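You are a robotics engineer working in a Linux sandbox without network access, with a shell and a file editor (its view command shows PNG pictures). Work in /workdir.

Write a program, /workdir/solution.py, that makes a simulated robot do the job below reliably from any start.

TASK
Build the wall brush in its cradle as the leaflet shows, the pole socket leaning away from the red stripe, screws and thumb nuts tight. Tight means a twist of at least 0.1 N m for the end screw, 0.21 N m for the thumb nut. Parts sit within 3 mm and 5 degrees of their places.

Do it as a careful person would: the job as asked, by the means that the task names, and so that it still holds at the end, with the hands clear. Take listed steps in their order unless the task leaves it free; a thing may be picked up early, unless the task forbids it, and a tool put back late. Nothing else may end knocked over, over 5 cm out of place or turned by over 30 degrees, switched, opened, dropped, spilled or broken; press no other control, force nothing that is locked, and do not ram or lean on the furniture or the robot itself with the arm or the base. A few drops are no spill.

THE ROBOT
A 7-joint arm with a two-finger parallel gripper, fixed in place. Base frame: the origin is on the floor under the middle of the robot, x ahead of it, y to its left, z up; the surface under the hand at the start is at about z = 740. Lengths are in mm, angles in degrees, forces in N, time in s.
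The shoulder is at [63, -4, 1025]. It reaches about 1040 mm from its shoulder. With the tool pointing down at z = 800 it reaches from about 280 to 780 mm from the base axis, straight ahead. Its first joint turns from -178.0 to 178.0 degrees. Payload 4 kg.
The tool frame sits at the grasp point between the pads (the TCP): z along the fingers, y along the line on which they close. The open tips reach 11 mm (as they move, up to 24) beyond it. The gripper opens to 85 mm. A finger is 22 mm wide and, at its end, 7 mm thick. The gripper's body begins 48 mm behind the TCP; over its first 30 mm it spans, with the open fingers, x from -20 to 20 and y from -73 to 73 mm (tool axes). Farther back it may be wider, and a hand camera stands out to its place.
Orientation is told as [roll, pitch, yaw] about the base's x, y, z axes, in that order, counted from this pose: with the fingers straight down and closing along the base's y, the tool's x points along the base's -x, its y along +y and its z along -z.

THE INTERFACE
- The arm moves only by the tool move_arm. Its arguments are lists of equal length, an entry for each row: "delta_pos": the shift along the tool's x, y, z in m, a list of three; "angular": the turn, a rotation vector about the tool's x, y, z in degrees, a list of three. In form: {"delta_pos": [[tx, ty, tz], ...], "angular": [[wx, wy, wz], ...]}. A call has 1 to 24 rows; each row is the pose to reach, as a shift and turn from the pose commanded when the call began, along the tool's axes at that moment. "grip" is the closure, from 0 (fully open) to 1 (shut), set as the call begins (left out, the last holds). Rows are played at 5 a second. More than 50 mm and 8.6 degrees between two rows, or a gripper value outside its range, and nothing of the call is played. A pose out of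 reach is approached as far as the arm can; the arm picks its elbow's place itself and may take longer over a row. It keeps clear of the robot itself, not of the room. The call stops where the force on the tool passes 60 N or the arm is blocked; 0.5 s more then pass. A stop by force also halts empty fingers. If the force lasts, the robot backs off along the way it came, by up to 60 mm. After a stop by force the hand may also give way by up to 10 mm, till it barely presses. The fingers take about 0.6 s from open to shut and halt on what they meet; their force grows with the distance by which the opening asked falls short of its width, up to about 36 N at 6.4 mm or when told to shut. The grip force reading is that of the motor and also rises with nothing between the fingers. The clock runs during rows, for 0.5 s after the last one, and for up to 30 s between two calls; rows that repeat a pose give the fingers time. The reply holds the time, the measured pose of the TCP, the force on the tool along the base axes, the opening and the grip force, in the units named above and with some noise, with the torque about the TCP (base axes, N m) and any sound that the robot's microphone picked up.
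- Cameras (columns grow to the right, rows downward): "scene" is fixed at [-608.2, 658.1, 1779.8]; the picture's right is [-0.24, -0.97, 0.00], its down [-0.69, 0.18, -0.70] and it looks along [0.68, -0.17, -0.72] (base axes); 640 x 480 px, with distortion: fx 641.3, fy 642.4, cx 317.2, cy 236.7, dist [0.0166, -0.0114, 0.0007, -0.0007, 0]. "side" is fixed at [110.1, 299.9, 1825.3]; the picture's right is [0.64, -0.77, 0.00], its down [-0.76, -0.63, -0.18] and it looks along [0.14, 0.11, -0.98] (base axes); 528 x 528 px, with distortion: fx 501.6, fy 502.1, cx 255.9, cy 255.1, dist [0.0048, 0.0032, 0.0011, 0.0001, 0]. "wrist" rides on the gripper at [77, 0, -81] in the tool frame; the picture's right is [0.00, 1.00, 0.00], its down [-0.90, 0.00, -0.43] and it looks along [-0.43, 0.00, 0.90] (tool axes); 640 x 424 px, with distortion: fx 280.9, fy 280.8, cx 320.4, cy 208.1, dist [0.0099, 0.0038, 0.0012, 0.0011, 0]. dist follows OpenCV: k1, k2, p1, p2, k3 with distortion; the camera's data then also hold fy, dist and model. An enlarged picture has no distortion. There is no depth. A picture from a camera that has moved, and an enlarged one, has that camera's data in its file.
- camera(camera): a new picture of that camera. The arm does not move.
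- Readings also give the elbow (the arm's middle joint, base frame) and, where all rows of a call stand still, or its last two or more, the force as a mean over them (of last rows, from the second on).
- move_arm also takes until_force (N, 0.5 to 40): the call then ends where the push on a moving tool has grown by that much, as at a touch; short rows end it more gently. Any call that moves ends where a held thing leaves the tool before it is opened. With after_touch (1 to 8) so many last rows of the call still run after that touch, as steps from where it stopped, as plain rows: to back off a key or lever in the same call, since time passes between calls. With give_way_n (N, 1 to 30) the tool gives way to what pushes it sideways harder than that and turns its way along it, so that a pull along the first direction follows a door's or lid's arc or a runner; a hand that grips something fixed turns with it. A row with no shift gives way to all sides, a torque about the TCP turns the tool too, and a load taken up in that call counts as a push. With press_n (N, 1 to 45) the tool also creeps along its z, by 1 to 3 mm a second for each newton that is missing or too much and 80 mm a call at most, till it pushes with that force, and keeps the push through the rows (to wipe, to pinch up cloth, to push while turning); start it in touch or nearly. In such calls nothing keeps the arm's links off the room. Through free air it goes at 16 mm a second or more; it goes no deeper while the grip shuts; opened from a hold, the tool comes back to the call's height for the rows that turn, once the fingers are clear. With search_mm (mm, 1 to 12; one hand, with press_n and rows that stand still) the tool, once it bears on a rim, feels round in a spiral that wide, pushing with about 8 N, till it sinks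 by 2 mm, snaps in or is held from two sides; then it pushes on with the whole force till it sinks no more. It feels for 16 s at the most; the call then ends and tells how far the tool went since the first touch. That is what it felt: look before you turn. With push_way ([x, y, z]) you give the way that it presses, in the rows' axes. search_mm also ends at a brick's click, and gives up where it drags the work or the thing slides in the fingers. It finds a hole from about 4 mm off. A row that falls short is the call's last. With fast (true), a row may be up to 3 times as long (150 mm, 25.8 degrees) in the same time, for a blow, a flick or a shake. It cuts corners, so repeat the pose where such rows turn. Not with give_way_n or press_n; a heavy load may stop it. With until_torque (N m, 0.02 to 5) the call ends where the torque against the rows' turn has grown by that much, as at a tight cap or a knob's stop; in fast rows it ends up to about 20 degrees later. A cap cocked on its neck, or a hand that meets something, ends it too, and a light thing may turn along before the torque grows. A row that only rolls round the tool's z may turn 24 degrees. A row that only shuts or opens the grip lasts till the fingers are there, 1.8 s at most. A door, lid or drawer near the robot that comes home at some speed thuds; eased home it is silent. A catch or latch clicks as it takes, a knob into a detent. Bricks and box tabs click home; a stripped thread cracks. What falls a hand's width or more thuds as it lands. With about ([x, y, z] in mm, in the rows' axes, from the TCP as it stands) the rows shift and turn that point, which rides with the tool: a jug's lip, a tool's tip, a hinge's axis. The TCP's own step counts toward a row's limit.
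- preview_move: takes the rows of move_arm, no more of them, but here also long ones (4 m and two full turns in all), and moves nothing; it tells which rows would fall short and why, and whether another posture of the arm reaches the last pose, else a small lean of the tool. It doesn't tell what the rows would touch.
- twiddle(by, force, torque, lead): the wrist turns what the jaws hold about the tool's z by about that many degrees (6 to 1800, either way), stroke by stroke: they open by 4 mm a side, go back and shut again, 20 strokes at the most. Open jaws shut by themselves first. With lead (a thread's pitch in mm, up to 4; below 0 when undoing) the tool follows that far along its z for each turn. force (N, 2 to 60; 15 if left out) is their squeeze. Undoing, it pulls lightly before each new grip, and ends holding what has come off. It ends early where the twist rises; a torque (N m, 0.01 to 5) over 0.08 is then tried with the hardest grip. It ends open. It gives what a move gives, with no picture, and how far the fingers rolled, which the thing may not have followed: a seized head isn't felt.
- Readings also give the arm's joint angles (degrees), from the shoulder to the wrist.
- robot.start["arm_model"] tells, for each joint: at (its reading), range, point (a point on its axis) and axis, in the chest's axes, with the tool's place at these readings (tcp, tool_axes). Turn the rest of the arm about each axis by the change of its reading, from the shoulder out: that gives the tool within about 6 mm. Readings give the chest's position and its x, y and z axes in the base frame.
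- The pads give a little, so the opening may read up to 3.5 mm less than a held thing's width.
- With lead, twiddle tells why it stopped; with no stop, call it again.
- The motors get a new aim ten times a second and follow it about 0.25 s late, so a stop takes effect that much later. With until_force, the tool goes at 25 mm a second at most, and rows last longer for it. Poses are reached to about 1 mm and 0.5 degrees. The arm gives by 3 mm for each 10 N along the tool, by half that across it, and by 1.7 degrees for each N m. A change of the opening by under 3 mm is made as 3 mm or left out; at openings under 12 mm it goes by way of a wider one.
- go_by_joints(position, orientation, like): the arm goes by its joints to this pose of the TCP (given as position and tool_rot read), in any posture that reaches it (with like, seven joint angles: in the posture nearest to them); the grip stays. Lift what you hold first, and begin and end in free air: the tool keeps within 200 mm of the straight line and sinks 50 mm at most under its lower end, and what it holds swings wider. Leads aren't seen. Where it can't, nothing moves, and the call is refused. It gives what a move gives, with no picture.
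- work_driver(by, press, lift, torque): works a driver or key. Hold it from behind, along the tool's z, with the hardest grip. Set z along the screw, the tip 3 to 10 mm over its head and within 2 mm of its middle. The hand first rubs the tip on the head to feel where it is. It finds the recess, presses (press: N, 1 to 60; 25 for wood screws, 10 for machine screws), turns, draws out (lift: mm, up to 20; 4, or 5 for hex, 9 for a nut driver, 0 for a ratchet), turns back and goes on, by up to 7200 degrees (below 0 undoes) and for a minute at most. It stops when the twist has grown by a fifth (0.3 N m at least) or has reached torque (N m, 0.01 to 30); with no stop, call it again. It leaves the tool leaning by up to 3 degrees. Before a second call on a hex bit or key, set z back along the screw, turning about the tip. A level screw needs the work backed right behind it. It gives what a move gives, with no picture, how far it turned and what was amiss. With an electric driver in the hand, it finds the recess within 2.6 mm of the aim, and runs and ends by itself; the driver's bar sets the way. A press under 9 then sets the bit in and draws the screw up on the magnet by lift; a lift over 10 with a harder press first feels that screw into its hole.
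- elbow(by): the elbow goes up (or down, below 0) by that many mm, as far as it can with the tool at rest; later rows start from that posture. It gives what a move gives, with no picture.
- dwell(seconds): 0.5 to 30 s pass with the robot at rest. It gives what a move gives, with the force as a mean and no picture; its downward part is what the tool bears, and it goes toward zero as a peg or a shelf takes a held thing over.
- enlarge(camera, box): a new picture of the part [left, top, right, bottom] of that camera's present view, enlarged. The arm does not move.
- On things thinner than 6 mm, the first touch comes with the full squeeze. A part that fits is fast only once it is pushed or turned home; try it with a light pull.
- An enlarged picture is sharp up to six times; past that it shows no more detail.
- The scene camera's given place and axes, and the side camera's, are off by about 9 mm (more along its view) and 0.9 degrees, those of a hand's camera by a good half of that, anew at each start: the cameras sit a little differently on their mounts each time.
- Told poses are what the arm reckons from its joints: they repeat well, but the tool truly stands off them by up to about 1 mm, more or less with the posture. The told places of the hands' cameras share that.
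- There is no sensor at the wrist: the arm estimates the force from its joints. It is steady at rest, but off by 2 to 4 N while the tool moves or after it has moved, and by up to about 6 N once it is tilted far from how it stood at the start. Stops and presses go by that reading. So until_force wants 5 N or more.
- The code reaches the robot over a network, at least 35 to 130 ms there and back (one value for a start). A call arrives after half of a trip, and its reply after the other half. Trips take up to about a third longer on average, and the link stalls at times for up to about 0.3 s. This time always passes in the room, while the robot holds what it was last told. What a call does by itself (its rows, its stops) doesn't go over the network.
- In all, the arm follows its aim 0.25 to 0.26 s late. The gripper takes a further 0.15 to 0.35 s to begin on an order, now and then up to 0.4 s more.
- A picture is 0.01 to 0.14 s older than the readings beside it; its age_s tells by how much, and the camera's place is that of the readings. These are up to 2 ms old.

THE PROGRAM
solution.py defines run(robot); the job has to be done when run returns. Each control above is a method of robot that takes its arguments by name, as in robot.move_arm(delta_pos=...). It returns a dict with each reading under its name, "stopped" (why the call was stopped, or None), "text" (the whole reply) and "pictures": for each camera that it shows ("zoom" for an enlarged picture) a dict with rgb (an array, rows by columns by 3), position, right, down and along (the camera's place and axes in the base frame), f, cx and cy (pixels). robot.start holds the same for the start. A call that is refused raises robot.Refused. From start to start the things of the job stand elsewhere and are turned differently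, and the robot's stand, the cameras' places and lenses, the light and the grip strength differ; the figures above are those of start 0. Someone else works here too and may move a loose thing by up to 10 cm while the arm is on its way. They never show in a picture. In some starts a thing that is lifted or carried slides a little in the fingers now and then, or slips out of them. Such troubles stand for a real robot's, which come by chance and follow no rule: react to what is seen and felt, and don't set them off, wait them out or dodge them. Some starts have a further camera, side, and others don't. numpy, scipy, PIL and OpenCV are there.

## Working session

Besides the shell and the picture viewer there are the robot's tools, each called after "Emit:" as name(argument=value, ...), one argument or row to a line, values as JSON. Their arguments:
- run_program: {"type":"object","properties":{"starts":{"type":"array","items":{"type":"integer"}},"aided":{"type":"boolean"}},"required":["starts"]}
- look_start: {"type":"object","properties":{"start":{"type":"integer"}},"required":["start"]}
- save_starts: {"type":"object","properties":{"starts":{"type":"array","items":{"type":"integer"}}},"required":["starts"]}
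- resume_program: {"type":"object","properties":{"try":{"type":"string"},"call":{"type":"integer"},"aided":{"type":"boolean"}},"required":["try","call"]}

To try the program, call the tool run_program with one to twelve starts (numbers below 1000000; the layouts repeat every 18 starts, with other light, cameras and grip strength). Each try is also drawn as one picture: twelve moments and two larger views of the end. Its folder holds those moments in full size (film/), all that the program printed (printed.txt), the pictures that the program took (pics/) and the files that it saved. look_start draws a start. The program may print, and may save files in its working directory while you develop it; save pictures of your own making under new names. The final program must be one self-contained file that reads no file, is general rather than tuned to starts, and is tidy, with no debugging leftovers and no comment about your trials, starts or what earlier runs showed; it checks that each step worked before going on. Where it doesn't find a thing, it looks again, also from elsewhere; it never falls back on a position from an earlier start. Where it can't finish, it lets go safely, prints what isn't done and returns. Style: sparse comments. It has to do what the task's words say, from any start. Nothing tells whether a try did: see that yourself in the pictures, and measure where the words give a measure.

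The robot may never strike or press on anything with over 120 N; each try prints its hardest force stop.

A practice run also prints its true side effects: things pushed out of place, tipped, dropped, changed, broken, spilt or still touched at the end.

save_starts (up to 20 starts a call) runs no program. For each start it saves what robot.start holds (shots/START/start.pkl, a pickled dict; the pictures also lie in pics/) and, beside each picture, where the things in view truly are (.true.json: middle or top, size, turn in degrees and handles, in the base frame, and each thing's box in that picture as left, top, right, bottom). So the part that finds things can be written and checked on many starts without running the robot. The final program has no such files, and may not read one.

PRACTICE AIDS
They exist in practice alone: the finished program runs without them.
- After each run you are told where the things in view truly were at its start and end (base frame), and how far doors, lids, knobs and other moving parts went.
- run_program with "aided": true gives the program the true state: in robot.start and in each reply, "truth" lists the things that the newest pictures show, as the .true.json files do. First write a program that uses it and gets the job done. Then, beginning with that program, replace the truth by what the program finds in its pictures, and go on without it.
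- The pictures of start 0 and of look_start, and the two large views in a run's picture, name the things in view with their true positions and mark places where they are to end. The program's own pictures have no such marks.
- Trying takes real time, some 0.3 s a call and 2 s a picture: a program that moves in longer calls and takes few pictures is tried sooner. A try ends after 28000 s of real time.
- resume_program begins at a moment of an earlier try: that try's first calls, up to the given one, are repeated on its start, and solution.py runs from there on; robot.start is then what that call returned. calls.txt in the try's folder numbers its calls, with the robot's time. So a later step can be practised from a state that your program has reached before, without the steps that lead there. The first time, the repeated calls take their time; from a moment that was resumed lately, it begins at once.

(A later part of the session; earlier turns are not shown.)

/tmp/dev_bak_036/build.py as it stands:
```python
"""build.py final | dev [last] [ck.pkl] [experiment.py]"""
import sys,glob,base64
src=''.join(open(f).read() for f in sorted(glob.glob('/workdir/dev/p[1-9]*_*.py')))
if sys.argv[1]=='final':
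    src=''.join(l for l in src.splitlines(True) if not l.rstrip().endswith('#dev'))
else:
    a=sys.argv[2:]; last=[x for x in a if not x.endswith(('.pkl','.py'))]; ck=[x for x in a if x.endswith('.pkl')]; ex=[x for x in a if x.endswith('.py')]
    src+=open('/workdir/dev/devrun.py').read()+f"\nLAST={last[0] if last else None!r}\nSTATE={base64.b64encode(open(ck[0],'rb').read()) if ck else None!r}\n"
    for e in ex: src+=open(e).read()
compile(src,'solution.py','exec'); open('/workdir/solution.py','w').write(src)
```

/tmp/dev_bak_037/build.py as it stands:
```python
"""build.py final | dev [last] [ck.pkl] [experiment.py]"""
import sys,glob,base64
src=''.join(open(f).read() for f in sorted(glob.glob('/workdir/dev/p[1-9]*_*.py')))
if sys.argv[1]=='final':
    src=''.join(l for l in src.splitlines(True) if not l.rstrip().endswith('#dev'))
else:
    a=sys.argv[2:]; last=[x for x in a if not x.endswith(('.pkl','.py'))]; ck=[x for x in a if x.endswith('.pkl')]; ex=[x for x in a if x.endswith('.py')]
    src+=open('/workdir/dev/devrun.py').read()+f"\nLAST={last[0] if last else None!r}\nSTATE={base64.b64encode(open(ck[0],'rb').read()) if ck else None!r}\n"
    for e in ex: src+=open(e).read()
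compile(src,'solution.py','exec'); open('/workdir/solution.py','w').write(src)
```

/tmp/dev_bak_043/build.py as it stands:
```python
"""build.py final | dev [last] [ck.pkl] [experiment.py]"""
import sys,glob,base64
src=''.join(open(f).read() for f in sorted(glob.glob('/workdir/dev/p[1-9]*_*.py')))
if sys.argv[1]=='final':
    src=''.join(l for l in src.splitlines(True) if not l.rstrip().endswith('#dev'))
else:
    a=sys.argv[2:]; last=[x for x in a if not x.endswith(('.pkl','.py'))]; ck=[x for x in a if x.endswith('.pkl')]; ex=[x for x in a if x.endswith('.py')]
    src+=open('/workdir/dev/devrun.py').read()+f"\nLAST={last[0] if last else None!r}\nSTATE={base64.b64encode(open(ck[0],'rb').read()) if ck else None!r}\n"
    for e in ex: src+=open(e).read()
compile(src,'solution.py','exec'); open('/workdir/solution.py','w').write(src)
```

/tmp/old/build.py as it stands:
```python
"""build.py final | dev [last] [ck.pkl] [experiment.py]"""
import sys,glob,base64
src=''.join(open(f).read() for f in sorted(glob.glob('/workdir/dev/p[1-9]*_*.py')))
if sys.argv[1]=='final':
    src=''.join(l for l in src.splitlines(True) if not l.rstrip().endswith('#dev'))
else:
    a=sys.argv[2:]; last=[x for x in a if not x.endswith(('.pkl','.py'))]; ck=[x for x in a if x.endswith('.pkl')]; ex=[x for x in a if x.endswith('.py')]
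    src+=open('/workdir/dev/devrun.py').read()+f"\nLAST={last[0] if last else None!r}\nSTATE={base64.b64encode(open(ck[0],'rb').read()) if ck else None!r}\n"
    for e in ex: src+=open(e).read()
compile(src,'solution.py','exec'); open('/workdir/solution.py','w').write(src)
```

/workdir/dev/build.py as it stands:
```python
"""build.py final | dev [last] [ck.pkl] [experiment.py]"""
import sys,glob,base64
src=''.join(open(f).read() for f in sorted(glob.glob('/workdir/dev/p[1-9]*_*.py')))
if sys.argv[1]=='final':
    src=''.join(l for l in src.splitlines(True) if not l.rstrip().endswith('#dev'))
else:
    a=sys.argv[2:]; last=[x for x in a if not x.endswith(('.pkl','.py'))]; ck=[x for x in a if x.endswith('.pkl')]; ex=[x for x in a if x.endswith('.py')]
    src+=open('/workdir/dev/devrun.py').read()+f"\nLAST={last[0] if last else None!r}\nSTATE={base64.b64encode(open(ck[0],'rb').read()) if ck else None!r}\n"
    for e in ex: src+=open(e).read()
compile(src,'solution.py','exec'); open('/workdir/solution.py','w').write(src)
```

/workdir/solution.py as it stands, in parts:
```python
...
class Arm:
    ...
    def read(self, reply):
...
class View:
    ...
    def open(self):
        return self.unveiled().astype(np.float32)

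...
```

```bash
cd /workdir; cp -r dev /tmp/dev_bak_044; python3 dev/build.py final; wc solution.py; awk 'length>120{print FILENAME": "FNR}' solution.py; grep -n "#dev\|note(\|stepped\|traceback\|open(\|pickle" solution.py; python3 -m pyflakes solution.py 2>&1 | head; python3 - <<'E'
import ast,re
src=open('/workdir/solution.py').read(); tree=ast.parse(src)
names=set()
for n in ast.walk(tree):
    if isinstance(n,(ast.FunctionDef,ast.ClassDef)): names.add(n.name)
for n in tree.body:
    if isinstance(n,ast.Assign):
        for t in n.targets:
            for m in ast.walk(t):
                if isinstance(m,ast.Name): names.add(m.id)
    if isinstance(n,(ast.Import,ast.ImportFrom)):
        for a in n.names: names.add(a.asname or a.name)
for n in sorted(names):
    if len(re.findall(r'\b'+re.escape(n)+r'\b',src))<2: print('unused',n)
attrs=set(re.findall(r'self\.(\w+)',src))
for a in sorted(attrs):
    if len(re.findall(r'\b'+a+r'\b',src))<2: print('attr once',a)
import builtins
ns={}; exec(compile(src,'s','exec'),ns)
import symtable
def walk(t):
    for s in t.get_symbols():
        if s.is_global() and s.is_referenced() and s.get_name() not in ns and not hasattr(builtins,s.get_name()): print('undefined',s.get_name(),t.get_name())
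    for c in t.get_children(): walk(c)
walk(symtable.symtable(src,'s','exec'))
E
grep -n "#" solution.py | grep -v "# -----"; sed -n 1,30p solution.py
```

```text
  2128  12787 106208 solution.py
497:    def open(self):
python3.13: No module named pyflakes
unused cast
undefined x top
undefined y top
undefined z top
undefined half top
undefined d top
613:SCREW_AXIS = shift(-13, 0, 2.3) @ turn(y=82)  # the lying screw's tip, with z toward its head
1409:SCREW_SPOTS = [(0, 11, 22.7), (90, 26, 13), (0, 5.2, 4)]  # spin, width and distance from the tip
1605:            thing.pose = thing.pose @ shift(-14.5) @ turn(y=-19) @ shift(14.5)  # its head rests on the cradle's plate
1867:        self.seat(target, 17, 8)  # the fingers reach below the cap, so it slides the last bit by itself
"""Builds the wall brush in its cradle, guided by the wrist camera. Lengths in mm, angles in degrees."""
import collections
import contextlib
import functools
import itertools

import cv2
import numpy as np
from scipy import ndimage
from scipy.spatial.transform import Rotation

UP = np.array([0.0, 0.0, 1.0])
TOOL_DOWN = np.diag([-1.0, 1.0, -1.0, 1.0])


class Trouble(Exception):
    """A step did not work out."""


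# ---------------------------------------------------------------- geometry

def shift(x=0.0, y=0.0, z=0.0):
    T = np.eye(4)
    T[:3, 3] = x, y, z
    return T


def turn(x=0.0, y=0.0, z=0.0):
    """The turn given by a rotation vector."""
    T = np.eye(4)
```

```bash
cd /workdir; grep -n "cast" dev/p*.py; grep -n "def cast" -B3 -A10 dev/p*.py
```

```text
dev/p3_eye.py:78:    def cast(self, pixels, height):
dev/p3_eye.py-75-        p = apply(inv(self.camera), points)
dev/p3_eye.py-76-        return p[..., :2] / np.maximum(p[..., 2:], 1) * self.f + self.centre
dev/p3_eye.py-77-
dev/p3_eye.py:78:    def cast(self, pixels, height):
dev/p3_eye.py-79-        """The points at this height that the pixels show."""
dev/p3_eye.py-80-        camera = self.camera
dev/p3_eye.py-81-        rays = np.c_[(np.asarray(pixels, float) - self.centre) / self.f, np.ones(len(pixels))] @ camera[:3, :3].T
dev/p3_eye.py-82-        return camera[:3, 3] + rays * ((height - camera[2, 3]) / np.minimum(rays[:, 2], -0.02))[:, None]
dev/p3_eye.py-83-
dev/p3_eye.py-84-    def inside(self, pixels, border=0.0):
dev/p3_eye.py-85-        return ((pixels >= border) & (pixels <= np.array(self.rgb.shape[1::-1]) - 1 - border)).all(-1)
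dev/p3_eye.py-86-
dev/p3_eye.py-87-    def hand(self):
dev/p3_eye.py-88-        return placed(self.tool, finger_boxes(self.opening) + PALM)
```

```bash
cd /workdir; sed -i '78,83d' dev/p3_eye.py; sed -n 72,82p dev/p3_eye.py; timeout 200 python3 dev/mock.py 0 0; python3 dev/build.py final; python3 -c "
import ast;ast.parse(open('/workdir/solution.py').read())"; grep -c "" solution.py; cp solution.py /tmp/final_044.py
```

```text
        return self.unveiled().astype(np.float32)

    def project(self, points):
        p = apply(inv(self.camera), points)
        return p[..., :2] / np.maximum(p[..., 2:], 1) * self.f + self.centre

    def inside(self, pixels, border=0.0):
        return ((pixels >= border) & (pixels <= np.array(self.rgb.shape[1::-1]) - 1 - border)).all(-1)

    def hand(self):
        return placed(self.tool, finger_boxes(self.opening) + PALM)
0 0 [] 1280 635 10s
2122
```

Emit:
run_program(
  starts=[153,154,155,156,157,158,159,160,161,162,163,164],
)

```text
start 153: the program ran to its end; ended at 1874 s after 808 calls; force stops 0; side effects: none; picture: runs/044_start153/film.png
truly, at the start (base frame, mm): brush frame middle [368.0, 371.0, 756.0], turned 0.0 degrees; vinyl bristle block middle [219.0, 463.0, 764.0], turned 104.0 degrees; concrete bristle block middle [150.0, 504.0, 764.0], turned 57.0 degrees; grout bristle block middle [169.0, 761.0, 764.0], turned 159.0 degrees; concrete bristle block middle [289.0, 747.0, 764.0], turned -43.0 degrees; vinyl bristle block middle [134.0, 620.0, 764.0], turned 35.0 degrees; brush back middle [450.0, 591.0, 758.0], turned 130.0 degrees; pole socket middle [779.0, 317.0, 788.0], turned 14.0 degrees; end screw middle [665.0, 285.0, 744.0], turned -116.0 degrees; thumb nut middle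 [511.0, 181.0, 749.0], turned 108.0 degrees; end screw middle [537.0, 147.0, 744.0], turned 34.0 degrees; thumb nut middle [483.0, 255.0, 749.0], turned 131.0 degrees; frame rest middle [343.0, 343.0, 746.0], turned -45.0 degrees
truly, at the end (base frame, mm): brush frame middle [434.0, 435.0, 786.0], turned 135.0 degrees; vinyl bristle block middle [366.0, 502.0, 778.0], turned -45.0 degrees; concrete bristle block middle [400.0, 469.0, 778.0], turned 135.0 degrees; grout bristle block middle [434.0, 435.0, 778.0], turned 135.0 degrees; concrete bristle block middle [469.0, 401.0, 778.0], turned -45.0 degrees; vinyl bristle block middle [502.0, 368.0, 778.0], turned -45.0 degrees; brush back middle [434.0, 435.0, 810.0], turned -45.0 degrees; pole socket middle [445.0, 446.0, 855.0], turned -45.0 degrees; end screw middle [338.0, 531.0, 798.0], turned -54.0 degrees; thumb nut middle [472.0, 397.0, 824.0], turned -142.0 degrees; end screw middle [531.0, 339.0, 798.0], turned -141.0 degrees; thumb nut middle [396.0, 474.0, 824.0], turned -174.0 degrees; frame rest middle [343.0, 343.0, 746.0], turned -45.0 degrees; leaflet middle [647.0, 656.0, 873.0], turned -55.0 degrees; screw block middle [587.0, 233.0, 749.0], turned -45.0 degrees; cross screwdriver middle [707.0, 103.0, 841.0], turned 33.0 degrees
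the screw at -136 mm: it slipped from the fingers
the screw at -136 mm: it slipped from the fingers
The brush is built.

start 154: the program ran to its end; ended at 1798 s after 800 calls; force stops 0; side effects: none; picture: runs/044_start154/film.png
truly, at the start (base frame, mm): brush frame middle [337.0, 385.0, 758.0], turned -49.0 degrees; vinyl bristle block middle [225.0, 802.0, 764.0], turned -160.0 degrees; concrete bristle block middle [161.0, 685.0, 764.0], turned 130.0 degrees; grout bristle block middle [429.0, 527.0, 764.0], turned -56.0 degrees; concrete bristle block middle [335.0, 678.0, 764.0], turned -104.0 degrees; vinyl bristle block middle [227.0, 636.0, 764.0], turned -17.0 degrees; brush back middle [541.0, 547.0, 758.0], turned -36.0 degrees; pole socket middle [774.0, 415.0, 788.0], turned 105.0 degrees; end screw middle [447.0, 171.0, 744.0], turned -113.0 degrees; thumb nut middle [574.0, 99.0, 749.0], turned 61.0 degrees; end screw middle [390.0, 224.0, 744.0], turned -133.0 degrees; thumb nut middle [478.0, 218.0, 749.0], turned -63.0 degrees; cross screwdriver middle [642.0, 186.0, 841.0], turned 39.0 degrees; tool block middle [643.0, 187.0, 775.0], turned 39.0 degrees; screw block middle [552.0, 269.0, 749.0], turned -45.0 degrees; frame rest middle [337.0, 385.0, 746.0], turned -49.0 degrees
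truly, at the end (base frame, mm): brush frame middle [399.0, 470.0, 786.0], turned -45.0 degrees; vinyl bristle block middle [467.0, 403.0, 778.0], turned 135.0 degrees; concrete bristle block middle [433.0, 437.0, 778.0], turned -45.0 degrees; grout bristle block middle [399.0, 470.0, 778.0], turned -45.0 degrees; concrete bristle block middle [364.0, 504.0, 778.0], turned 135.0 degrees; vinyl bristle block middle [331.0, 538.0, 778.0], turned -45.0 degrees; brush back middle [398.0, 471.0, 810.0], turned 135.0 degrees; pole socket middle [410.0, 481.0, 855.0], turned -46.0 degrees; end screw middle [496.0, 375.0, 798.0], turned 129.0 degrees; thumb nut middle [436.0, 433.0, 824.0], turned -81.0 degrees; end screw middle [302.0, 566.0, 798.0], turned 115.0 degrees; thumb nut middle [360.0, 509.0, 824.0], turned -97.0 degrees; frame rest middle [337.0, 385.0, 746.0], turned -49.0 degrees; screw block middle [552.0, 269.0, 749.0], turned -45.0 degrees; cross screwdriver middle [644.0, 186.0, 841.0], turned 39.0 degrees; leaflet middle [577.0, 774.0, 873.0], turned -44.0 degrees
the black block at 48 mm: it slipped from the fingers
The brush is built.

start 155: the program ran to its end; ended at 1834 s after 816 calls; force stops 0; side effects: none; picture: runs/044_start155/film.png
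truly, at the start (base frame, mm): brush frame middle [320.0, 432.0, 757.0], turned 106.0 degrees; vinyl bristle block middle [70.0, 493.0, 764.0], turned -58.0 degrees; concrete bristle block middle [114.0, 728.0, 764.0], turned 148.0 degrees; grout bristle block middle [-11.0, 654.0, 764.0], turned -86.0 degrees; concrete bristle block middle [259.0, 686.0, 764.0], turned 165.0 degrees; vinyl bristle block middle [52.0, 607.0, 764.0], turned 33.0 degrees; brush back middle [460.0, 523.0, 758.0], turned 135.0 degrees; pole socket middle [605.0, 322.0, 788.0], turned -45.0 degrees; end screw middle [577.0, 508.0, 744.0], turned -14.0 degrees; thumb nut middle [488.0, 339.0, 749.0], turned -35.0 degrees; end screw middle [652.0, 173.0, 744.0], turned -116.0 degrees; thumb nut middle [372.0, 214.0, 749.0], turned 70.0 degrees; frame rest middle [237.0, 378.0, 746.0], turned -45.0 degrees
truly, at the end (base frame, mm): brush frame middle [329.0, 470.0, 786.0], turned -45.0 degrees; vinyl bristle block middle [262.0, 537.0, 778.0], turned 135.0 degrees; concrete bristle block middle [363.0, 435.0, 778.0], turned 135.0 degrees; grout bristle block middle [329.0, 470.0, 778.0], turned 135.0 degrees; concrete bristle block middle [295.0, 504.0, 778.0], turned 135.0 degrees; vinyl bristle block middle [396.0, 401.0, 778.0], turned -45.0 degrees; brush back middle [329.0, 468.0, 810.0], turned -45.0 degrees; pole socket middle [340.0, 480.0, 855.0], turned -45.0 degrees; end screw middle [234.0, 567.0, 798.0], turned -21.0 degrees; thumb nut middle [291.0, 507.0, 824.0], turned -154.0 degrees; end screw middle [425.0, 373.0, 798.0], turned -64.0 degrees; thumb nut middle [367.0, 430.0, 824.0], turned -160.0 degrees; frame rest middle [237.0, 378.0, 746.0], turned -45.0 degrees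; screw block middle [481.0, 269.0, 749.0], turned -45.0 degrees; leaflet middle [571.0, 744.0, 873.0], turned -38.0 degrees; cross screwdriver middle [555.0, 132.0, 841.0], turned 24.0 degrees
the frame: it slipped from the fingers
the black block at 48 mm: it slipped from the fingers
the screw at -136 mm: it slipped from the fingers
The brush is built.

start 156: the program ran to its end; ended at 2027 s after 862 calls; force stops 0; side effects: none; picture: runs/044_start156/film.png
truly, at the start (base frame, mm): brush frame middle [361.0, 242.0, 758.0], turned 122.0 degrees; vinyl bristle block middle [277.0, 605.0, 764.0], turned 21.0 degrees; concrete bristle block middle [54.0, 535.0, 764.0], turned 150.0 degrees; grout bristle block middle [230.0, 671.0, 764.0], turned -153.0 degrees; concrete bristle block middle [198.0, 390.0, 764.0], turned 131.0 degrees; vinyl bristle block middle [443.0, 589.0, 764.0], turned -105.0 degrees; brush back middle [457.0, 456.0, 758.0], turned -45.0 degrees; pole socket middle [750.0, 385.0, 788.0], turned 36.0 degrees; end screw middle [700.0, 240.0, 744.0], turned 98.0 degrees; thumb nut middle [536.0, 60.0, 749.0], turned 80.0 degrees; end screw middle [761.0, 61.0, 744.0], turned 100.0 degrees; thumb nut middle [630.0, 259.0, 749.0], turned -12.0 degrees; frame rest middle [398.0, 221.0, 746.0], turned -41.0 degrees
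truly, at the end (base frame, mm): brush frame middle [435.0, 364.0, 786.0], turned -45.0 degrees; vinyl bristle block middle [502.0, 295.0, 778.0], turned -45.0 degrees; concrete bristle block middle [469.0, 330.0, 778.0], turned 134.0 degrees; grout bristle block middle [435.0, 364.0, 778.0], turned 135.0 degrees; concrete bristle block middle [401.0, 398.0, 778.0], turned 135.0 degrees; vinyl bristle block middle [368.0, 432.0, 778.0], turned -46.0 degrees; brush back middle [435.0, 364.0, 810.0], turned -46.0 degrees; pole socket middle [446.0, 375.0, 855.0], turned -46.0 degrees; end screw middle [340.0, 460.0, 798.0], turned 75.0 degrees; thumb nut middle [472.0, 325.0, 824.0], turned 64.0 degrees; end screw middle [531.0, 267.0, 798.0], turned 88.0 degrees; thumb nut middle [397.0, 403.0, 824.0], turned 21.0 degrees; frame rest middle [398.0, 221.0, 746.0], turned -41.0 degrees; screw block middle [587.0, 163.0, 749.0], turned -45.0 degrees; leaflet middle [603.0, 662.0, 873.0], turned -40.0 degrees; cross screwdriver middle [663.0, 16.0, 841.0], turned 75.0 degrees
tightening the screw at 136 mm: the screwdriver sits askew in the fingers
tightening the screw at 136 mm: the screwdriver sits askew in the fingers
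The brush is built.

start 157: the program ran to its end; ended at 1831 s after 766 calls; force stops 0; side effects: none; picture: runs/044_start157/film.png
truly, at the start (base frame, mm): brush frame middle [386.0, 250.0, 758.0], turned -40.0 degrees; vinyl bristle block middle [237.0, 386.0, 764.0], turned -108.0 degrees; concrete bristle block middle [136.0, 536.0, 764.0], turned 42.0 degrees; grout bristle block middle [477.0, 651.0, 764.0], turned 90.0 degrees; concrete bristle block middle [296.0, 606.0, 764.0], turned 38.0 degrees; vinyl bristle block middle [411.0, 584.0, 764.0], turned 75.0 degrees; brush back middle [566.0, 408.0, 758.0], turned -54.0 degrees; pole socket middle [770.0, 105.0, 788.0], turned -157.0 degrees; end screw middle [517.0, 89.0, 744.0], turned -85.0 degrees; thumb nut middle [746.0, 236.0, 749.0], turned 179.0 degrees; end screw middle [663.0, 31.0, 744.0], turned -130.0 degrees; thumb nut middle [363.0, 156.0, 749.0], turned 147.0 degrees; cross screwdriver middle [676.0, -54.0, 841.0], turned 53.0 degrees; tool block middle [677.0, -53.0, 775.0], turned 53.0 degrees; screw block middle [622.0, 127.0, 749.0], turned -45.0 degrees; frame rest middle [386.0, 250.0, 746.0], turned -40.0 degrees
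truly, at the end (base frame, mm): brush frame middle [470.0, 328.0, 786.0], turned -45.0 degrees; vinyl bristle block middle [402.0, 396.0, 778.0], turned 135.0 degrees; concrete bristle block middle [504.0, 294.0, 778.0], turned -45.0 degrees; grout bristle block middle [470.0, 328.0, 778.0], turned -45.0 degrees; concrete bristle block middle [436.0, 362.0, 778.0], turned -45.0 degrees; vinyl bristle block middle [537.0, 260.0, 778.0], turned 135.0 degrees; brush back middle [470.0, 327.0, 810.0], turned 135.0 degrees; pole socket middle [481.0, 338.0, 855.0], turned -45.0 degrees; end screw middle [375.0, 425.0, 798.0], turned 86.0 degrees; thumb nut middle [508.0, 289.0, 824.0], turned -66.0 degrees; end screw middle [566.0, 232.0, 798.0], turned 79.0 degrees; thumb nut middle [432.0, 366.0, 824.0], turned 132.0 degrees; frame rest middle [386.0, 250.0, 746.0], turned -40.0 degrees; screw block middle [622.0, 127.0, 749.0], turned -45.0 degrees; leaflet middle [758.0, 509.0, 873.0], turned -45.0 degrees; cross screwdriver middle [676.0, -55.0, 841.0], turned 53.0 degrees
The brush is built.

start 158: the program ran to its end; ended at 1802 s after 755 calls; force stops 0; side effects: none; picture: runs/044_start158/film.png
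truly, at the start (base frame, mm): brush frame middle [344.0, 334.0, 756.0], turned -21.0 degrees; vinyl bristle block middle [63.0, 517.0, 764.0], turned -140.0 degrees; concrete bristle block middle [113.0, 476.0, 764.0], turned -51.0 degrees; grout bristle block middle [171.0, 674.0, 764.0], turned -73.0 degrees; concrete bristle block middle [233.0, 489.0, 764.0], turned -128.0 degrees; vinyl bristle block middle [255.0, 614.0, 764.0], turned -94.0 degrees; brush back middle [468.0, 475.0, 758.0], turned -36.0 degrees; pole socket middle [760.0, 268.0, 788.0], turned -64.0 degrees; end screw middle [606.0, 294.0, 744.0], turned -168.0 degrees; thumb nut middle [640.0, 231.0, 749.0], turned 38.0 degrees; end screw middle [422.0, 139.0, 744.0], turned -169.0 degrees; thumb nut middle [516.0, 35.0, 749.0], turned -173.0 degrees
truly, at the end (base frame, mm): brush frame middle [435.0, 364.0, 786.0], turned 135.0 degrees; vinyl bristle block middle [501.0, 296.0, 778.0], turned 135.0 degrees; concrete bristle block middle [468.0, 330.0, 778.0], turned 134.0 degrees; grout bristle block middle [435.0, 364.0, 778.0], turned 134.0 degrees; concrete bristle block middle [401.0, 398.0, 778.0], turned -46.0 degrees; vinyl bristle block middle [367.0, 432.0, 778.0], turned 135.0 degrees; brush back middle [433.0, 365.0, 810.0], turned -46.0 degrees; pole socket middle [444.0, 375.0, 855.0], turned -46.0 degrees; end screw middle [339.0, 461.0, 798.0], turned 60.0 degrees; thumb nut middle [395.0, 403.0, 824.0], turned 7.0 degrees; end screw middle [530.0, 268.0, 798.0], turned 119.0 degrees; thumb nut middle [471.0, 326.0, 824.0], turned -56.0 degrees; frame rest middle [343.0, 272.0, 746.0], turned -45.0 degrees; screw block middle [587.0, 163.0, 749.0], turned -45.0 degrees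; leaflet middle [587.0, 652.0, 873.0], turned -46.0 degrees; cross screwdriver middle [710.0, 32.0, 841.0], turned 25.0 degrees
The brush is built.

start 159: the program ran to its end; ended at 1828 s after 819 calls; force stops 0; side effects: none; picture: runs/044_start159/film.png
truly, at the start (base frame, mm): brush frame middle [363.0, 334.0, 758.0], turned -41.0 degrees; vinyl bristle block middle [422.0, 704.0, 764.0], turned -21.0 degrees; concrete bristle block middle [355.0, 550.0, 764.0], turned -49.0 degrees; grout bristle block middle [211.0, 526.0, 764.0], turned -175.0 degrees; concrete bristle block middle [233.0, 701.0, 764.0], turned 63.0 degrees; vinyl bristle block middle [337.0, 649.0, 764.0], turned 151.0 degrees; brush back middle [565.0, 530.0, 758.0], turned -36.0 degrees; pole socket middle [700.0, 329.0, 788.0], turned -112.0 degrees; end screw middle [474.0, 503.0, 744.0], turned 164.0 degrees; thumb nut middle [587.0, 379.0, 749.0], turned 58.0 degrees; end screw middle [822.0, 214.0, 744.0], turned -33.0 degrees; thumb nut middle [560.0, 113.0, 749.0], turned 145.0 degrees; frame rest middle [378.0, 308.0, 746.0], turned -45.0 degrees
truly, at the end (base frame, mm): brush frame middle [470.0, 399.0, 786.0], turned -45.0 degrees; vinyl bristle block middle [538.0, 331.0, 778.0], turned -45.0 degrees; concrete bristle block middle [436.0, 432.0, 778.0], turned -45.0 degrees; grout bristle block middle [470.0, 399.0, 778.0], turned 135.0 degrees; concrete bristle block middle [504.0, 365.0, 778.0], turned -45.0 degrees; vinyl bristle block middle [402.0, 466.0, 778.0], turned 135.0 degrees; brush back middle [471.0, 398.0, 810.0], turned -45.0 degrees; pole socket middle [482.0, 408.0, 855.0], turned -45.0 degrees; end screw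 middle [374.0, 495.0, 798.0], turned 119.0 degrees; thumb nut middle [433.0, 436.0, 824.0], turned -10.0 degrees; end screw middle [567.0, 303.0, 798.0], turned 67.0 degrees; thumb nut middle [509.0, 360.0, 824.0], turned -88.0 degrees; frame rest middle [378.0, 308.0, 746.0], turned -45.0 degrees; screw block middle [622.0, 198.0, 749.0], turned -45.0 degrees; cross screwdriver middle [700.0, 134.0, 841.0], turned 47.0 degrees; leaflet middle [707.0, 648.0, 873.0], turned -41.0 degrees
the yellow block at 0 mm: it slipped from the fingers
The brush is built.

start 160: the program ran to its end; ended at 1794 s after 795 calls; force stops 0; side effects: none; picture: runs/044_start160/film.png
truly, at the start (base frame, mm): brush frame middle [250.0, 385.0, 758.0], turned 125.0 degrees; vinyl bristle block middle [62.0, 592.0, 764.0], turned 56.0 degrees; concrete bristle block middle [-9.0, 749.0, 764.0], turned 137.0 degrees; grout bristle block middle [101.0, 532.0, 764.0], turned -146.0 degrees; concrete bristle block middle [264.0, 707.0, 764.0], turned -166.0 degrees; vinyl bristle block middle [198.0, 815.0, 764.0], turned -58.0 degrees; brush back middle [475.0, 552.0, 758.0], turned 133.0 degrees; pole socket middle [614.0, 322.0, 788.0], turned -46.0 degrees; end screw middle [434.0, 180.0, 744.0], turned -175.0 degrees; thumb nut middle [606.0, 230.0, 749.0], turned -54.0 degrees; end screw middle [339.0, 207.0, 744.0], turned -111.0 degrees; thumb nut middle [638.0, 445.0, 749.0], turned -40.0 degrees; cross screwdriver middle [580.0, 134.0, 841.0], turned 44.0 degrees; tool block middle [581.0, 135.0, 775.0], turned 44.0 degrees; screw block middle [481.0, 269.0, 749.0], turned -45.0 degrees; frame rest middle [237.0, 378.0, 746.0], turned -45.0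 degrees
truly, at the end (base frame, mm): brush frame middle [329.0, 471.0, 786.0], turned -45.0 degrees; vinyl bristle block middle [261.0, 539.0, 778.0], turned -45.0 degrees; concrete bristle block middle [363.0, 437.0, 778.0], turned 135.0 degrees; grout bristle block middle [329.0, 471.0, 778.0], turned 134.0 degrees; concrete bristle block middle [295.0, 505.0, 778.0], turned 135.0 degrees; vinyl bristle block middle [396.0, 403.0, 778.0], turned 135.0 degrees; brush back middle [329.0, 470.0, 810.0], turned -45.0 degrees; pole socket middle [341.0, 481.0, 855.0], turned -45.0 degrees; end screw middle [425.0, 375.0, 798.0], turned 109.0 degrees; thumb nut middle [367.0, 431.0, 824.0], turned 28.0 degrees; end screw middle [233.0, 567.0, 798.0], turned -119.0 degrees; thumb nut middle [291.0, 508.0, 824.0], turned 110.0 degrees; frame rest middle [237.0, 378.0, 746.0], turned -45.0 degrees; screw block middle [481.0, 269.0, 749.0], turned -45.0 degrees; leaflet middle [581.0, 737.0, 873.0], turned -50.0 degrees; cross screwdriver middle [580.0, 133.0, 841.0], turned 44.0 degrees
The brush is built.

start 161: the program ran to its end; ended at 3104 s after 1346 calls; force stops 0; side effects: none; picture: runs/044_start161/film.png
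truly, at the start (base frame, mm): brush frame middle [319.0, 313.0, 758.0], turned 83.0 degrees; vinyl bristle block middle [389.0, 504.0, 764.0], turned 14.0 degrees; concrete bristle block middle [292.0, 554.0, 764.0], turned 68.0 degrees; grout bristle block middle [585.0, 607.0, 764.0], turned -78.0 degrees; concrete bristle block middle [463.0, 668.0, 764.0], turned -104.0 degrees; vinyl bristle block middle [500.0, 481.0, 764.0], turned -46.0 degrees; brush back middle [589.0, 383.0, 758.0], turned -95.0 degrees; pole socket middle [594.0, -43.0, 788.0], turned 123.0 degrees; end screw middle [299.0, -81.0, 744.0], turned 160.0 degrees; thumb nut middle [606.0, -177.0, 749.0], turned 130.0 degrees; end screw middle [379.0, -237.0, 744.0], turned -130.0 degrees; thumb nut middle [339.0, 16.0, 749.0], turned -8.0 degrees; frame rest middle [329.0, 231.0, 746.0], turned -90.0 degrees; cross screwdriver middle [427.0, -151.0, 841.0], turned 3.0 degrees; screw block middle [430.0, -50.0, 749.0], turned -90.0 degrees; tool block middle [428.0, -151.0, 775.0], turned 3.0 degrees
truly, at the end (base frame, mm): brush frame middle [465.0, 200.0, 786.0], turned -90.0 degrees; vinyl bristle block middle [464.0, 104.0, 778.0], turned -90.0 degrees; concrete bristle block middle [465.0, 247.0, 778.0], turned -90.0 degrees; grout bristle block middle [465.0, 199.0, 778.0], turned -90.0 degrees; concrete bristle block middle [464.0, 151.0, 778.0], turned 90.0 degrees; vinyl bristle block middle [465.0, 295.0, 778.0], turned -90.0 degrees; brush back middle [464.0, 200.0, 810.0], turned 89.0 degrees; pole socket middle [480.0, 201.0, 855.0], turned -90.0 degrees; end screw middle [464.0, 64.0, 798.0], turned 68.0 degrees; thumb nut middle [464.0, 146.0, 824.0], turned -112.0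 degrees; end screw middle [466.0, 336.0, 798.0], turned 98.0 degrees; thumb nut middle [465.0, 254.0, 824.0], turned -21.0 degrees; frame rest middle [329.0, 231.0, 746.0], turned -90.0 degrees; screw block middle [430.0, -50.0, 749.0], turned -90.0 degrees; cross screwdriver middle [427.0, -151.0, 841.0], turned 3.0 degrees; leaflet middle [792.0, 242.0, 873.0], turned -90.0 degrees
the frame: it slipped from the fingers
the socket: the socket could not be taken
the socket: the socket could not be taken
the socket: the socket could not be taken
the socket: the socket could not be taken
the socket: the socket could not be taken
the socket: the socket could not be taken
the socket: the socket could not be taken
the thumb nut at -54 mm: it slipped from the fingers
The brush is built.

start 162: the program ran to its end; ended at 1780 s after 749 calls; force stops 0; side effects: none; picture: runs/044_start162/film.png
truly, at the start (base frame, mm): brush frame middle [269.0, 416.0, 756.0], turned -97.0 degrees; vinyl bristle block middle [109.0, 766.0, 764.0], turned -71.0 degrees; concrete bristle block middle [152.0, 620.0, 764.0], turned 30.0 degrees; grout bristle block middle [74.0, 546.0, 764.0], turned -140.0 degrees; concrete bristle block middle [70.0, 640.0, 764.0], turned -22.0 degrees; vinyl bristle block middle [269.0, 762.0, 764.0], turned -131.0 degrees; brush back middle [448.0, 543.0, 758.0], turned -29.0 degrees; pole socket middle [657.0, 241.0, 788.0], turned 66.0 degrees; end screw middle [378.0, 308.0, 744.0], turned 86.0 degrees; thumb nut middle [424.0, 222.0, 749.0], turned -158.0 degrees; end screw middle [504.0, 199.0, 744.0], turned -138.0 degrees; thumb nut middle [402.0, 162.0, 749.0], turned 50.0 degrees; frame rest middle [237.0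, 378.0, 746.0], turned -45.0 degrees
truly, at the end (base frame, mm): brush frame middle [329.0, 469.0, 786.0], turned -45.0 degrees; vinyl bristle block middle [396.0, 401.0, 778.0], turned -45.0 degrees; concrete bristle block middle [294.0, 503.0, 778.0], turned -45.0 degrees; grout bristle block middle [329.0, 469.0, 778.0], turned 135.0 degrees; concrete bristle block middle [362.0, 435.0, 778.0], turned -45.0 degrees; vinyl bristle block middle [261.0, 537.0, 778.0], turned 135.0 degrees; brush back middle [328.0, 469.0, 810.0], turned -45.0 degrees; pole socket middle [340.0, 480.0, 855.0], turned -45.0 degrees; end screw middle [233.0, 565.0, 798.0], turned 129.0 degrees; thumb nut middle [290.0, 507.0, 824.0], turned 3.0 degrees; end screw middle [425.0, 373.0, 798.0], turned 109.0 degrees; thumb nut middle [366.0, 431.0, 824.0], turned 173.0 degrees; frame rest middle [237.0, 378.0, 746.0], turned -45.0 degrees; screw block middle [481.0, 269.0, 749.0], turned -45.0 degrees; leaflet middle [512.0, 756.0, 873.0], turned -48.0 degrees; cross screwdriver middle [556.0, 121.0, 841.0], turned 51.0 degrees
the screw at -136 mm: the screw cannot be reached
The brush is built.

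start 163: the program ran to its end; ended at 2074 s after 955 calls; force stops 0; side effects: none; picture: runs/044_start163/film.png
truly, at the start (base frame, mm): brush frame middle [284.0, 291.0, 758.0], turned -50.0 degrees; vinyl bristle block middle [32.0, 610.0, 764.0], turned 39.0 degrees; concrete bristle block middle [124.0, 563.0, 764.0], turned 98.0 degrees; grout bristle block middle [190.0, 618.0, 764.0], turned -47.0 degrees; concrete bristle block middle [291.0, 627.0, 764.0], turned -8.0 degrees; vinyl bristle block middle [180.0, 494.0, 764.0], turned 112.0 degrees; brush back middle [476.0, 505.0, 758.0], turned -50.0 degrees; pole socket middle [693.0, 365.0, 788.0], turned -84.0 degrees; end screw middle [310.0, 396.0, 744.0], turned 17.0 degrees; thumb nut middle [489.0, 127.0, 749.0], turned 70.0 degrees; end screw middle [393.0, 315.0, 744.0], turned -27.0 degrees; thumb nut middle [612.0, 267.0, 749.0], turned -104.0 degrees; frame rest middle [284.0, 291.0, 746.0], turned -50.0 degrees
truly, at the end (base frame, mm): brush frame middle [400.0, 399.0, 786.0], turned 135.0 degrees; vinyl bristle block middle [467.0, 331.0, 778.0], turned -45.0 degrees; concrete bristle block middle [433.0, 365.0, 778.0], turned -45.0 degrees; grout bristle block middle [399.0, 399.0, 778.0], turned -46.0 degrees; concrete bristle block middle [366.0, 433.0, 778.0], turned -45.0 degrees; vinyl bristle block middle [332.0, 467.0, 778.0], turned -45.0 degrees; brush back middle [400.0, 398.0, 810.0], turned 135.0 degrees; pole socket middle [411.0, 409.0, 855.0], turned -45.0 degrees; end screw middle [304.0, 496.0, 798.0], turned 102.0 degrees; thumb nut middle [438.0, 359.0, 824.0], turned 127.0 degrees; end screw middle [495.0, 303.0, 798.0], turned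 73.0 degrees; thumb nut middle [362.0, 436.0, 824.0], turned -132.0 degrees; frame rest middle [284.0, 290.0, 746.0], turned -50.0 degrees; screw block middle [552.0, 198.0, 749.0], turned -45.0 degrees; leaflet middle [544.0, 667.0, 873.0], turned -43.0 degrees; cross screwdriver middle [591.0, 45.0, 841.0], turned 26.0 degrees
the black block at 48 mm: it slipped from the fingers
tightening the screw at -136 mm: the screw is not in its hole
The brush is built.

start 164: the program ran to its end; ended at 3119 s after 1063 calls; force stops 0; side effects: none; picture: runs/044_start164/film.png
truly, at the start (base frame, mm): brush frame middle [375.0, 327.0, 758.0], turned -46.0 degrees; vinyl bristle block middle [187.0, 451.0, 764.0], turned 76.0 degrees; concrete bristle block middle [219.0, 528.0, 764.0], turned 63.0 degrees; grout bristle block middle [180.0, 625.0, 764.0], turned -88.0 degrees; concrete bristle block middle [304.0, 591.0, 764.0], turned 63.0 degrees; vinyl bristle block middle [384.0, 652.0, 764.0], turned 101.0 degrees; brush back middle [541.0, 507.0, 758.0], turned -42.0 degrees; pole socket middle [785.0, 342.0, 788.0], turned 68.0 degrees; end screw middle [654.0, 501.0, 744.0], turned 77.0 degrees; thumb nut middle [344.0, 253.0, 749.0], turned -137.0 degrees; end screw middle [487.0, 148.0, 744.0], turned 41.0 degrees; thumb nut middle [540.0, 194.0, 749.0], turned 126.0 degrees; frame rest middle [375.0, 327.0, 746.0], turned -46.0 degrees
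truly, at the end (base frame, mm): brush frame middle [470.0, 400.0, 786.0], turned -45.0 degrees; vinyl bristle block middle [537.0, 331.0, 778.0], turned -45.0 degrees; concrete bristle block middle [503.0, 366.0, 778.0], turned -45.0 degrees; grout bristle block middle [469.0, 400.0, 778.0], turned 135.0 degrees; concrete bristle block middle [436.0, 434.0, 778.0], turned -45.0 degrees; brush back middle [468.0, 400.0, 810.0], turned -45.0 degrees; pole socket middle [479.0, 411.0, 855.0], turned -46.0 degrees; end screw middle [374.0, 497.0, 798.0], turned 83.0 degrees; thumb nut middle [430.0, 438.0, 824.0], turned -169.0 degrees; end screw middle [566.0, 303.0, 798.0], turned -135.0 degrees; thumb nut middle [506.0, 361.0, 824.0], turned -115.0 degrees; frame rest middle [375.0, 327.0, 746.0], turned -46.0 degrees; screw block middle [622.0, 198.0, 749.0], turned -45.0 degrees; leaflet middle [640.0, 701.0, 873.0], turned -46.0 degrees; cross screwdriver middle [666.0, 17.0, 841.0], turned 73.0 degrees
tightening the screw at 136 mm: the screwdriver sits askew in the fingers
tightening the screw at 136 mm: the screwdriver sits askew in the fingers
tightening the thumb nut at -54 mm: the thumb nut is not tight on the socket
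tightening the thumb nut at 54 mm: the thumb nut is not tight on the socket
The brush is built.
```

```bash
cd /workdir; ls runs/044_start164 runs/044_start164/film; ls runs/044_start164/pics | wc -l; head -5 runs/044_start164/calls.txt; grep -n twiddle runs/044_start164/calls.txt | wc -l; grep -c twiddle runs/044_start*/calls.txt; tail -5 runs/044_start164/calls.txt
```

```text
runs/044_start164:
calls.txt
film
film.png
pics
printed.txt
solution.py

runs/044_start164/film:
00_0s.png
01_95s.png
02_152s.png
03_319s.png
04_493s.png
05_836s.png
06_1030s.png
07_1406s.png
08_1748s.png
09_2389s.png
10_2804s.png
11_3119s.png
290
1 1.2 s move_arm
2 4.6 s move_arm
3 5.6 s move_arm
4 5.7 s enlarge
5 7.7 s move_arm
144
runs/044_start153/calls.txt:64
runs/044_start154/calls.txt:64
runs/044_start155/calls.txt:64
runs/044_start156/calls.txt:67
runs/044_start157/calls.txt:64
runs/044_start158/calls.txt:69
runs/044_start159/calls.txt:64
runs/044_start160/calls.txt:64
runs/044_start161/calls.txt:64
runs/044_start162/calls.txt:64
runs/044_start163/calls.txt:64
runs/044_start164/calls.txt:144
1059 3112.3 s move_arm
1060 3113.9 s move_arm
1061 3114.0 s enlarge
1062 3116.7 s move_arm
1063 3118.8 s elbow
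```

View /workdir/runs/044_start164/film.png

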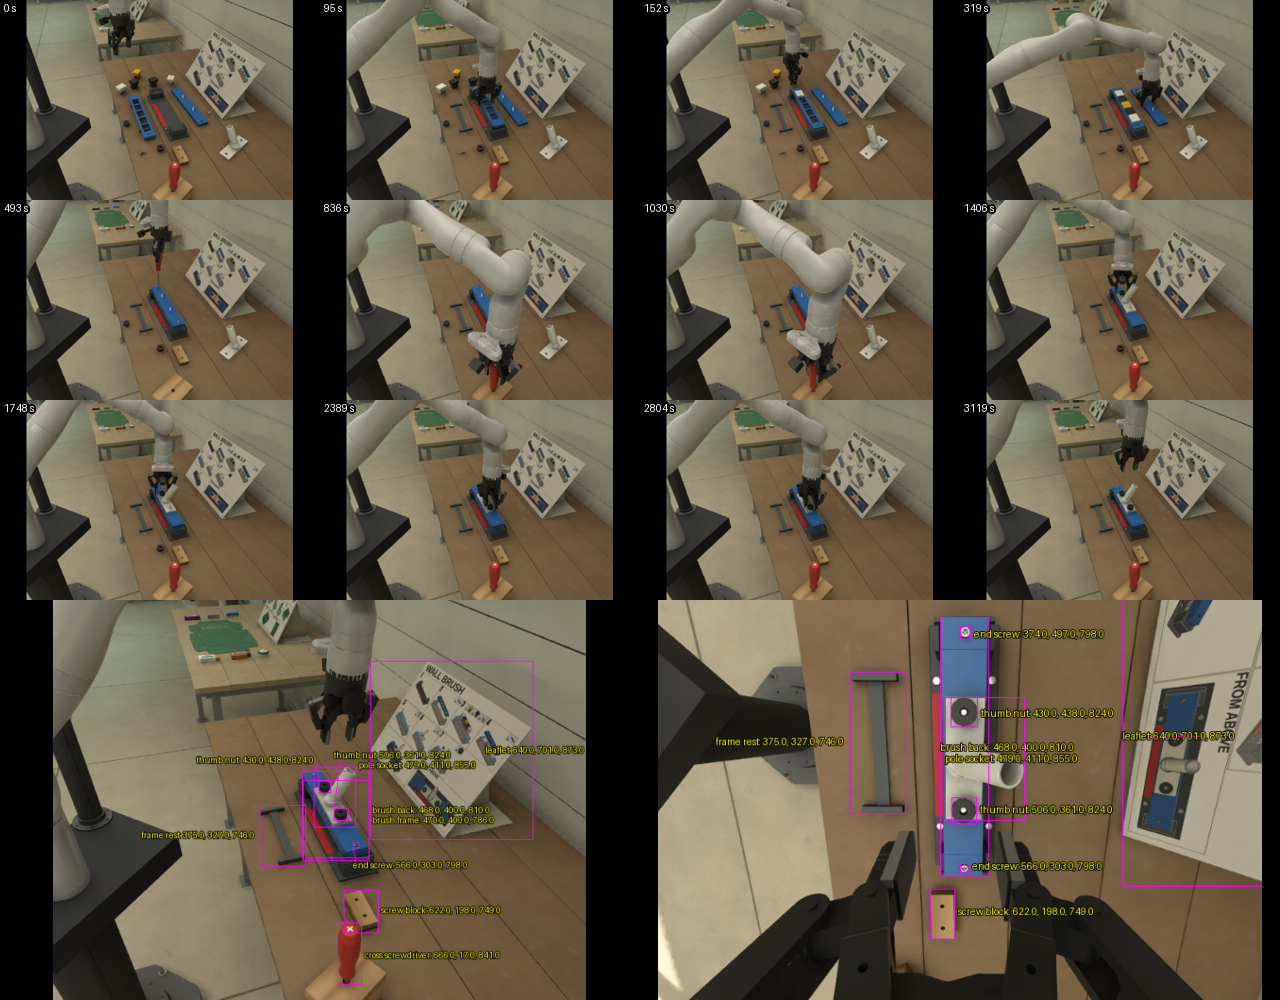

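```bash
cd /workdir; cmp solution.py runs/044_start164/solution.py && echo same; python3 - <<'E'
import cv2,glob,numpy as np,os
ims=[]
for s in range(153,165):
    im=cv2.imread(f'runs/044_start{s}/film.png'); c=cv2.resize(im[600:,640:],None,fx=0.62,fy=0.62,interpolation=cv2.INTER_AREA)
    cv2.putText(c,str(s),(4,18),0,0.6,(255,255,255),2); ims.append(c)
cv2.imwrite('/tmp/ends.png',np.vstack([np.hstack(ims[i:i+3]) for i in range(0,12,3)]))
def shots(s):
    calls=[l.split() for l in open(f'runs/044_start{s}/calls.txt') if 'enlarge' in l]
    z=sorted(glob.glob(f'runs/044_start{s}/pics/*_zoom.png'),key=lambda f:int(os.path.basename(f).split('_')[0]))
    return list(zip(calls[::-1],z[::-1]))[::-1]
for s,lo,hi,n in ((161,1100,1500,12),(163,380,760,24)):
    L=[(c,f) for c,f in shots(s) if lo<float(c[1])<hi]; print(s,len(L))
    L=[L[i] for i in np.linspace(0,len(L)-1,n).astype(int)]; out=[]
    for c,f in L:
        im=cv2.imread(f); k=min(310/im.shape[1],200/im.shape[0]); im=cv2.resize(im,None,fx=k,fy=k,interpolation=cv2.INTER_AREA)
        im=np.pad(im,((0,201-im.shape[0]),(0,311-im.shape[1]),(0,0))); cv2.putText(im,f'{c[0]} {c[1]}s',(4,16),0,0.5,(0,255,0),1); out.append(im)
    cv2.imwrite(f'/tmp/z{s}.png',np.vstack([np.hstack(out[i:i+4]) for i in range(0,n,4)]))
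E
```

```text
same
161 45
163 52
```

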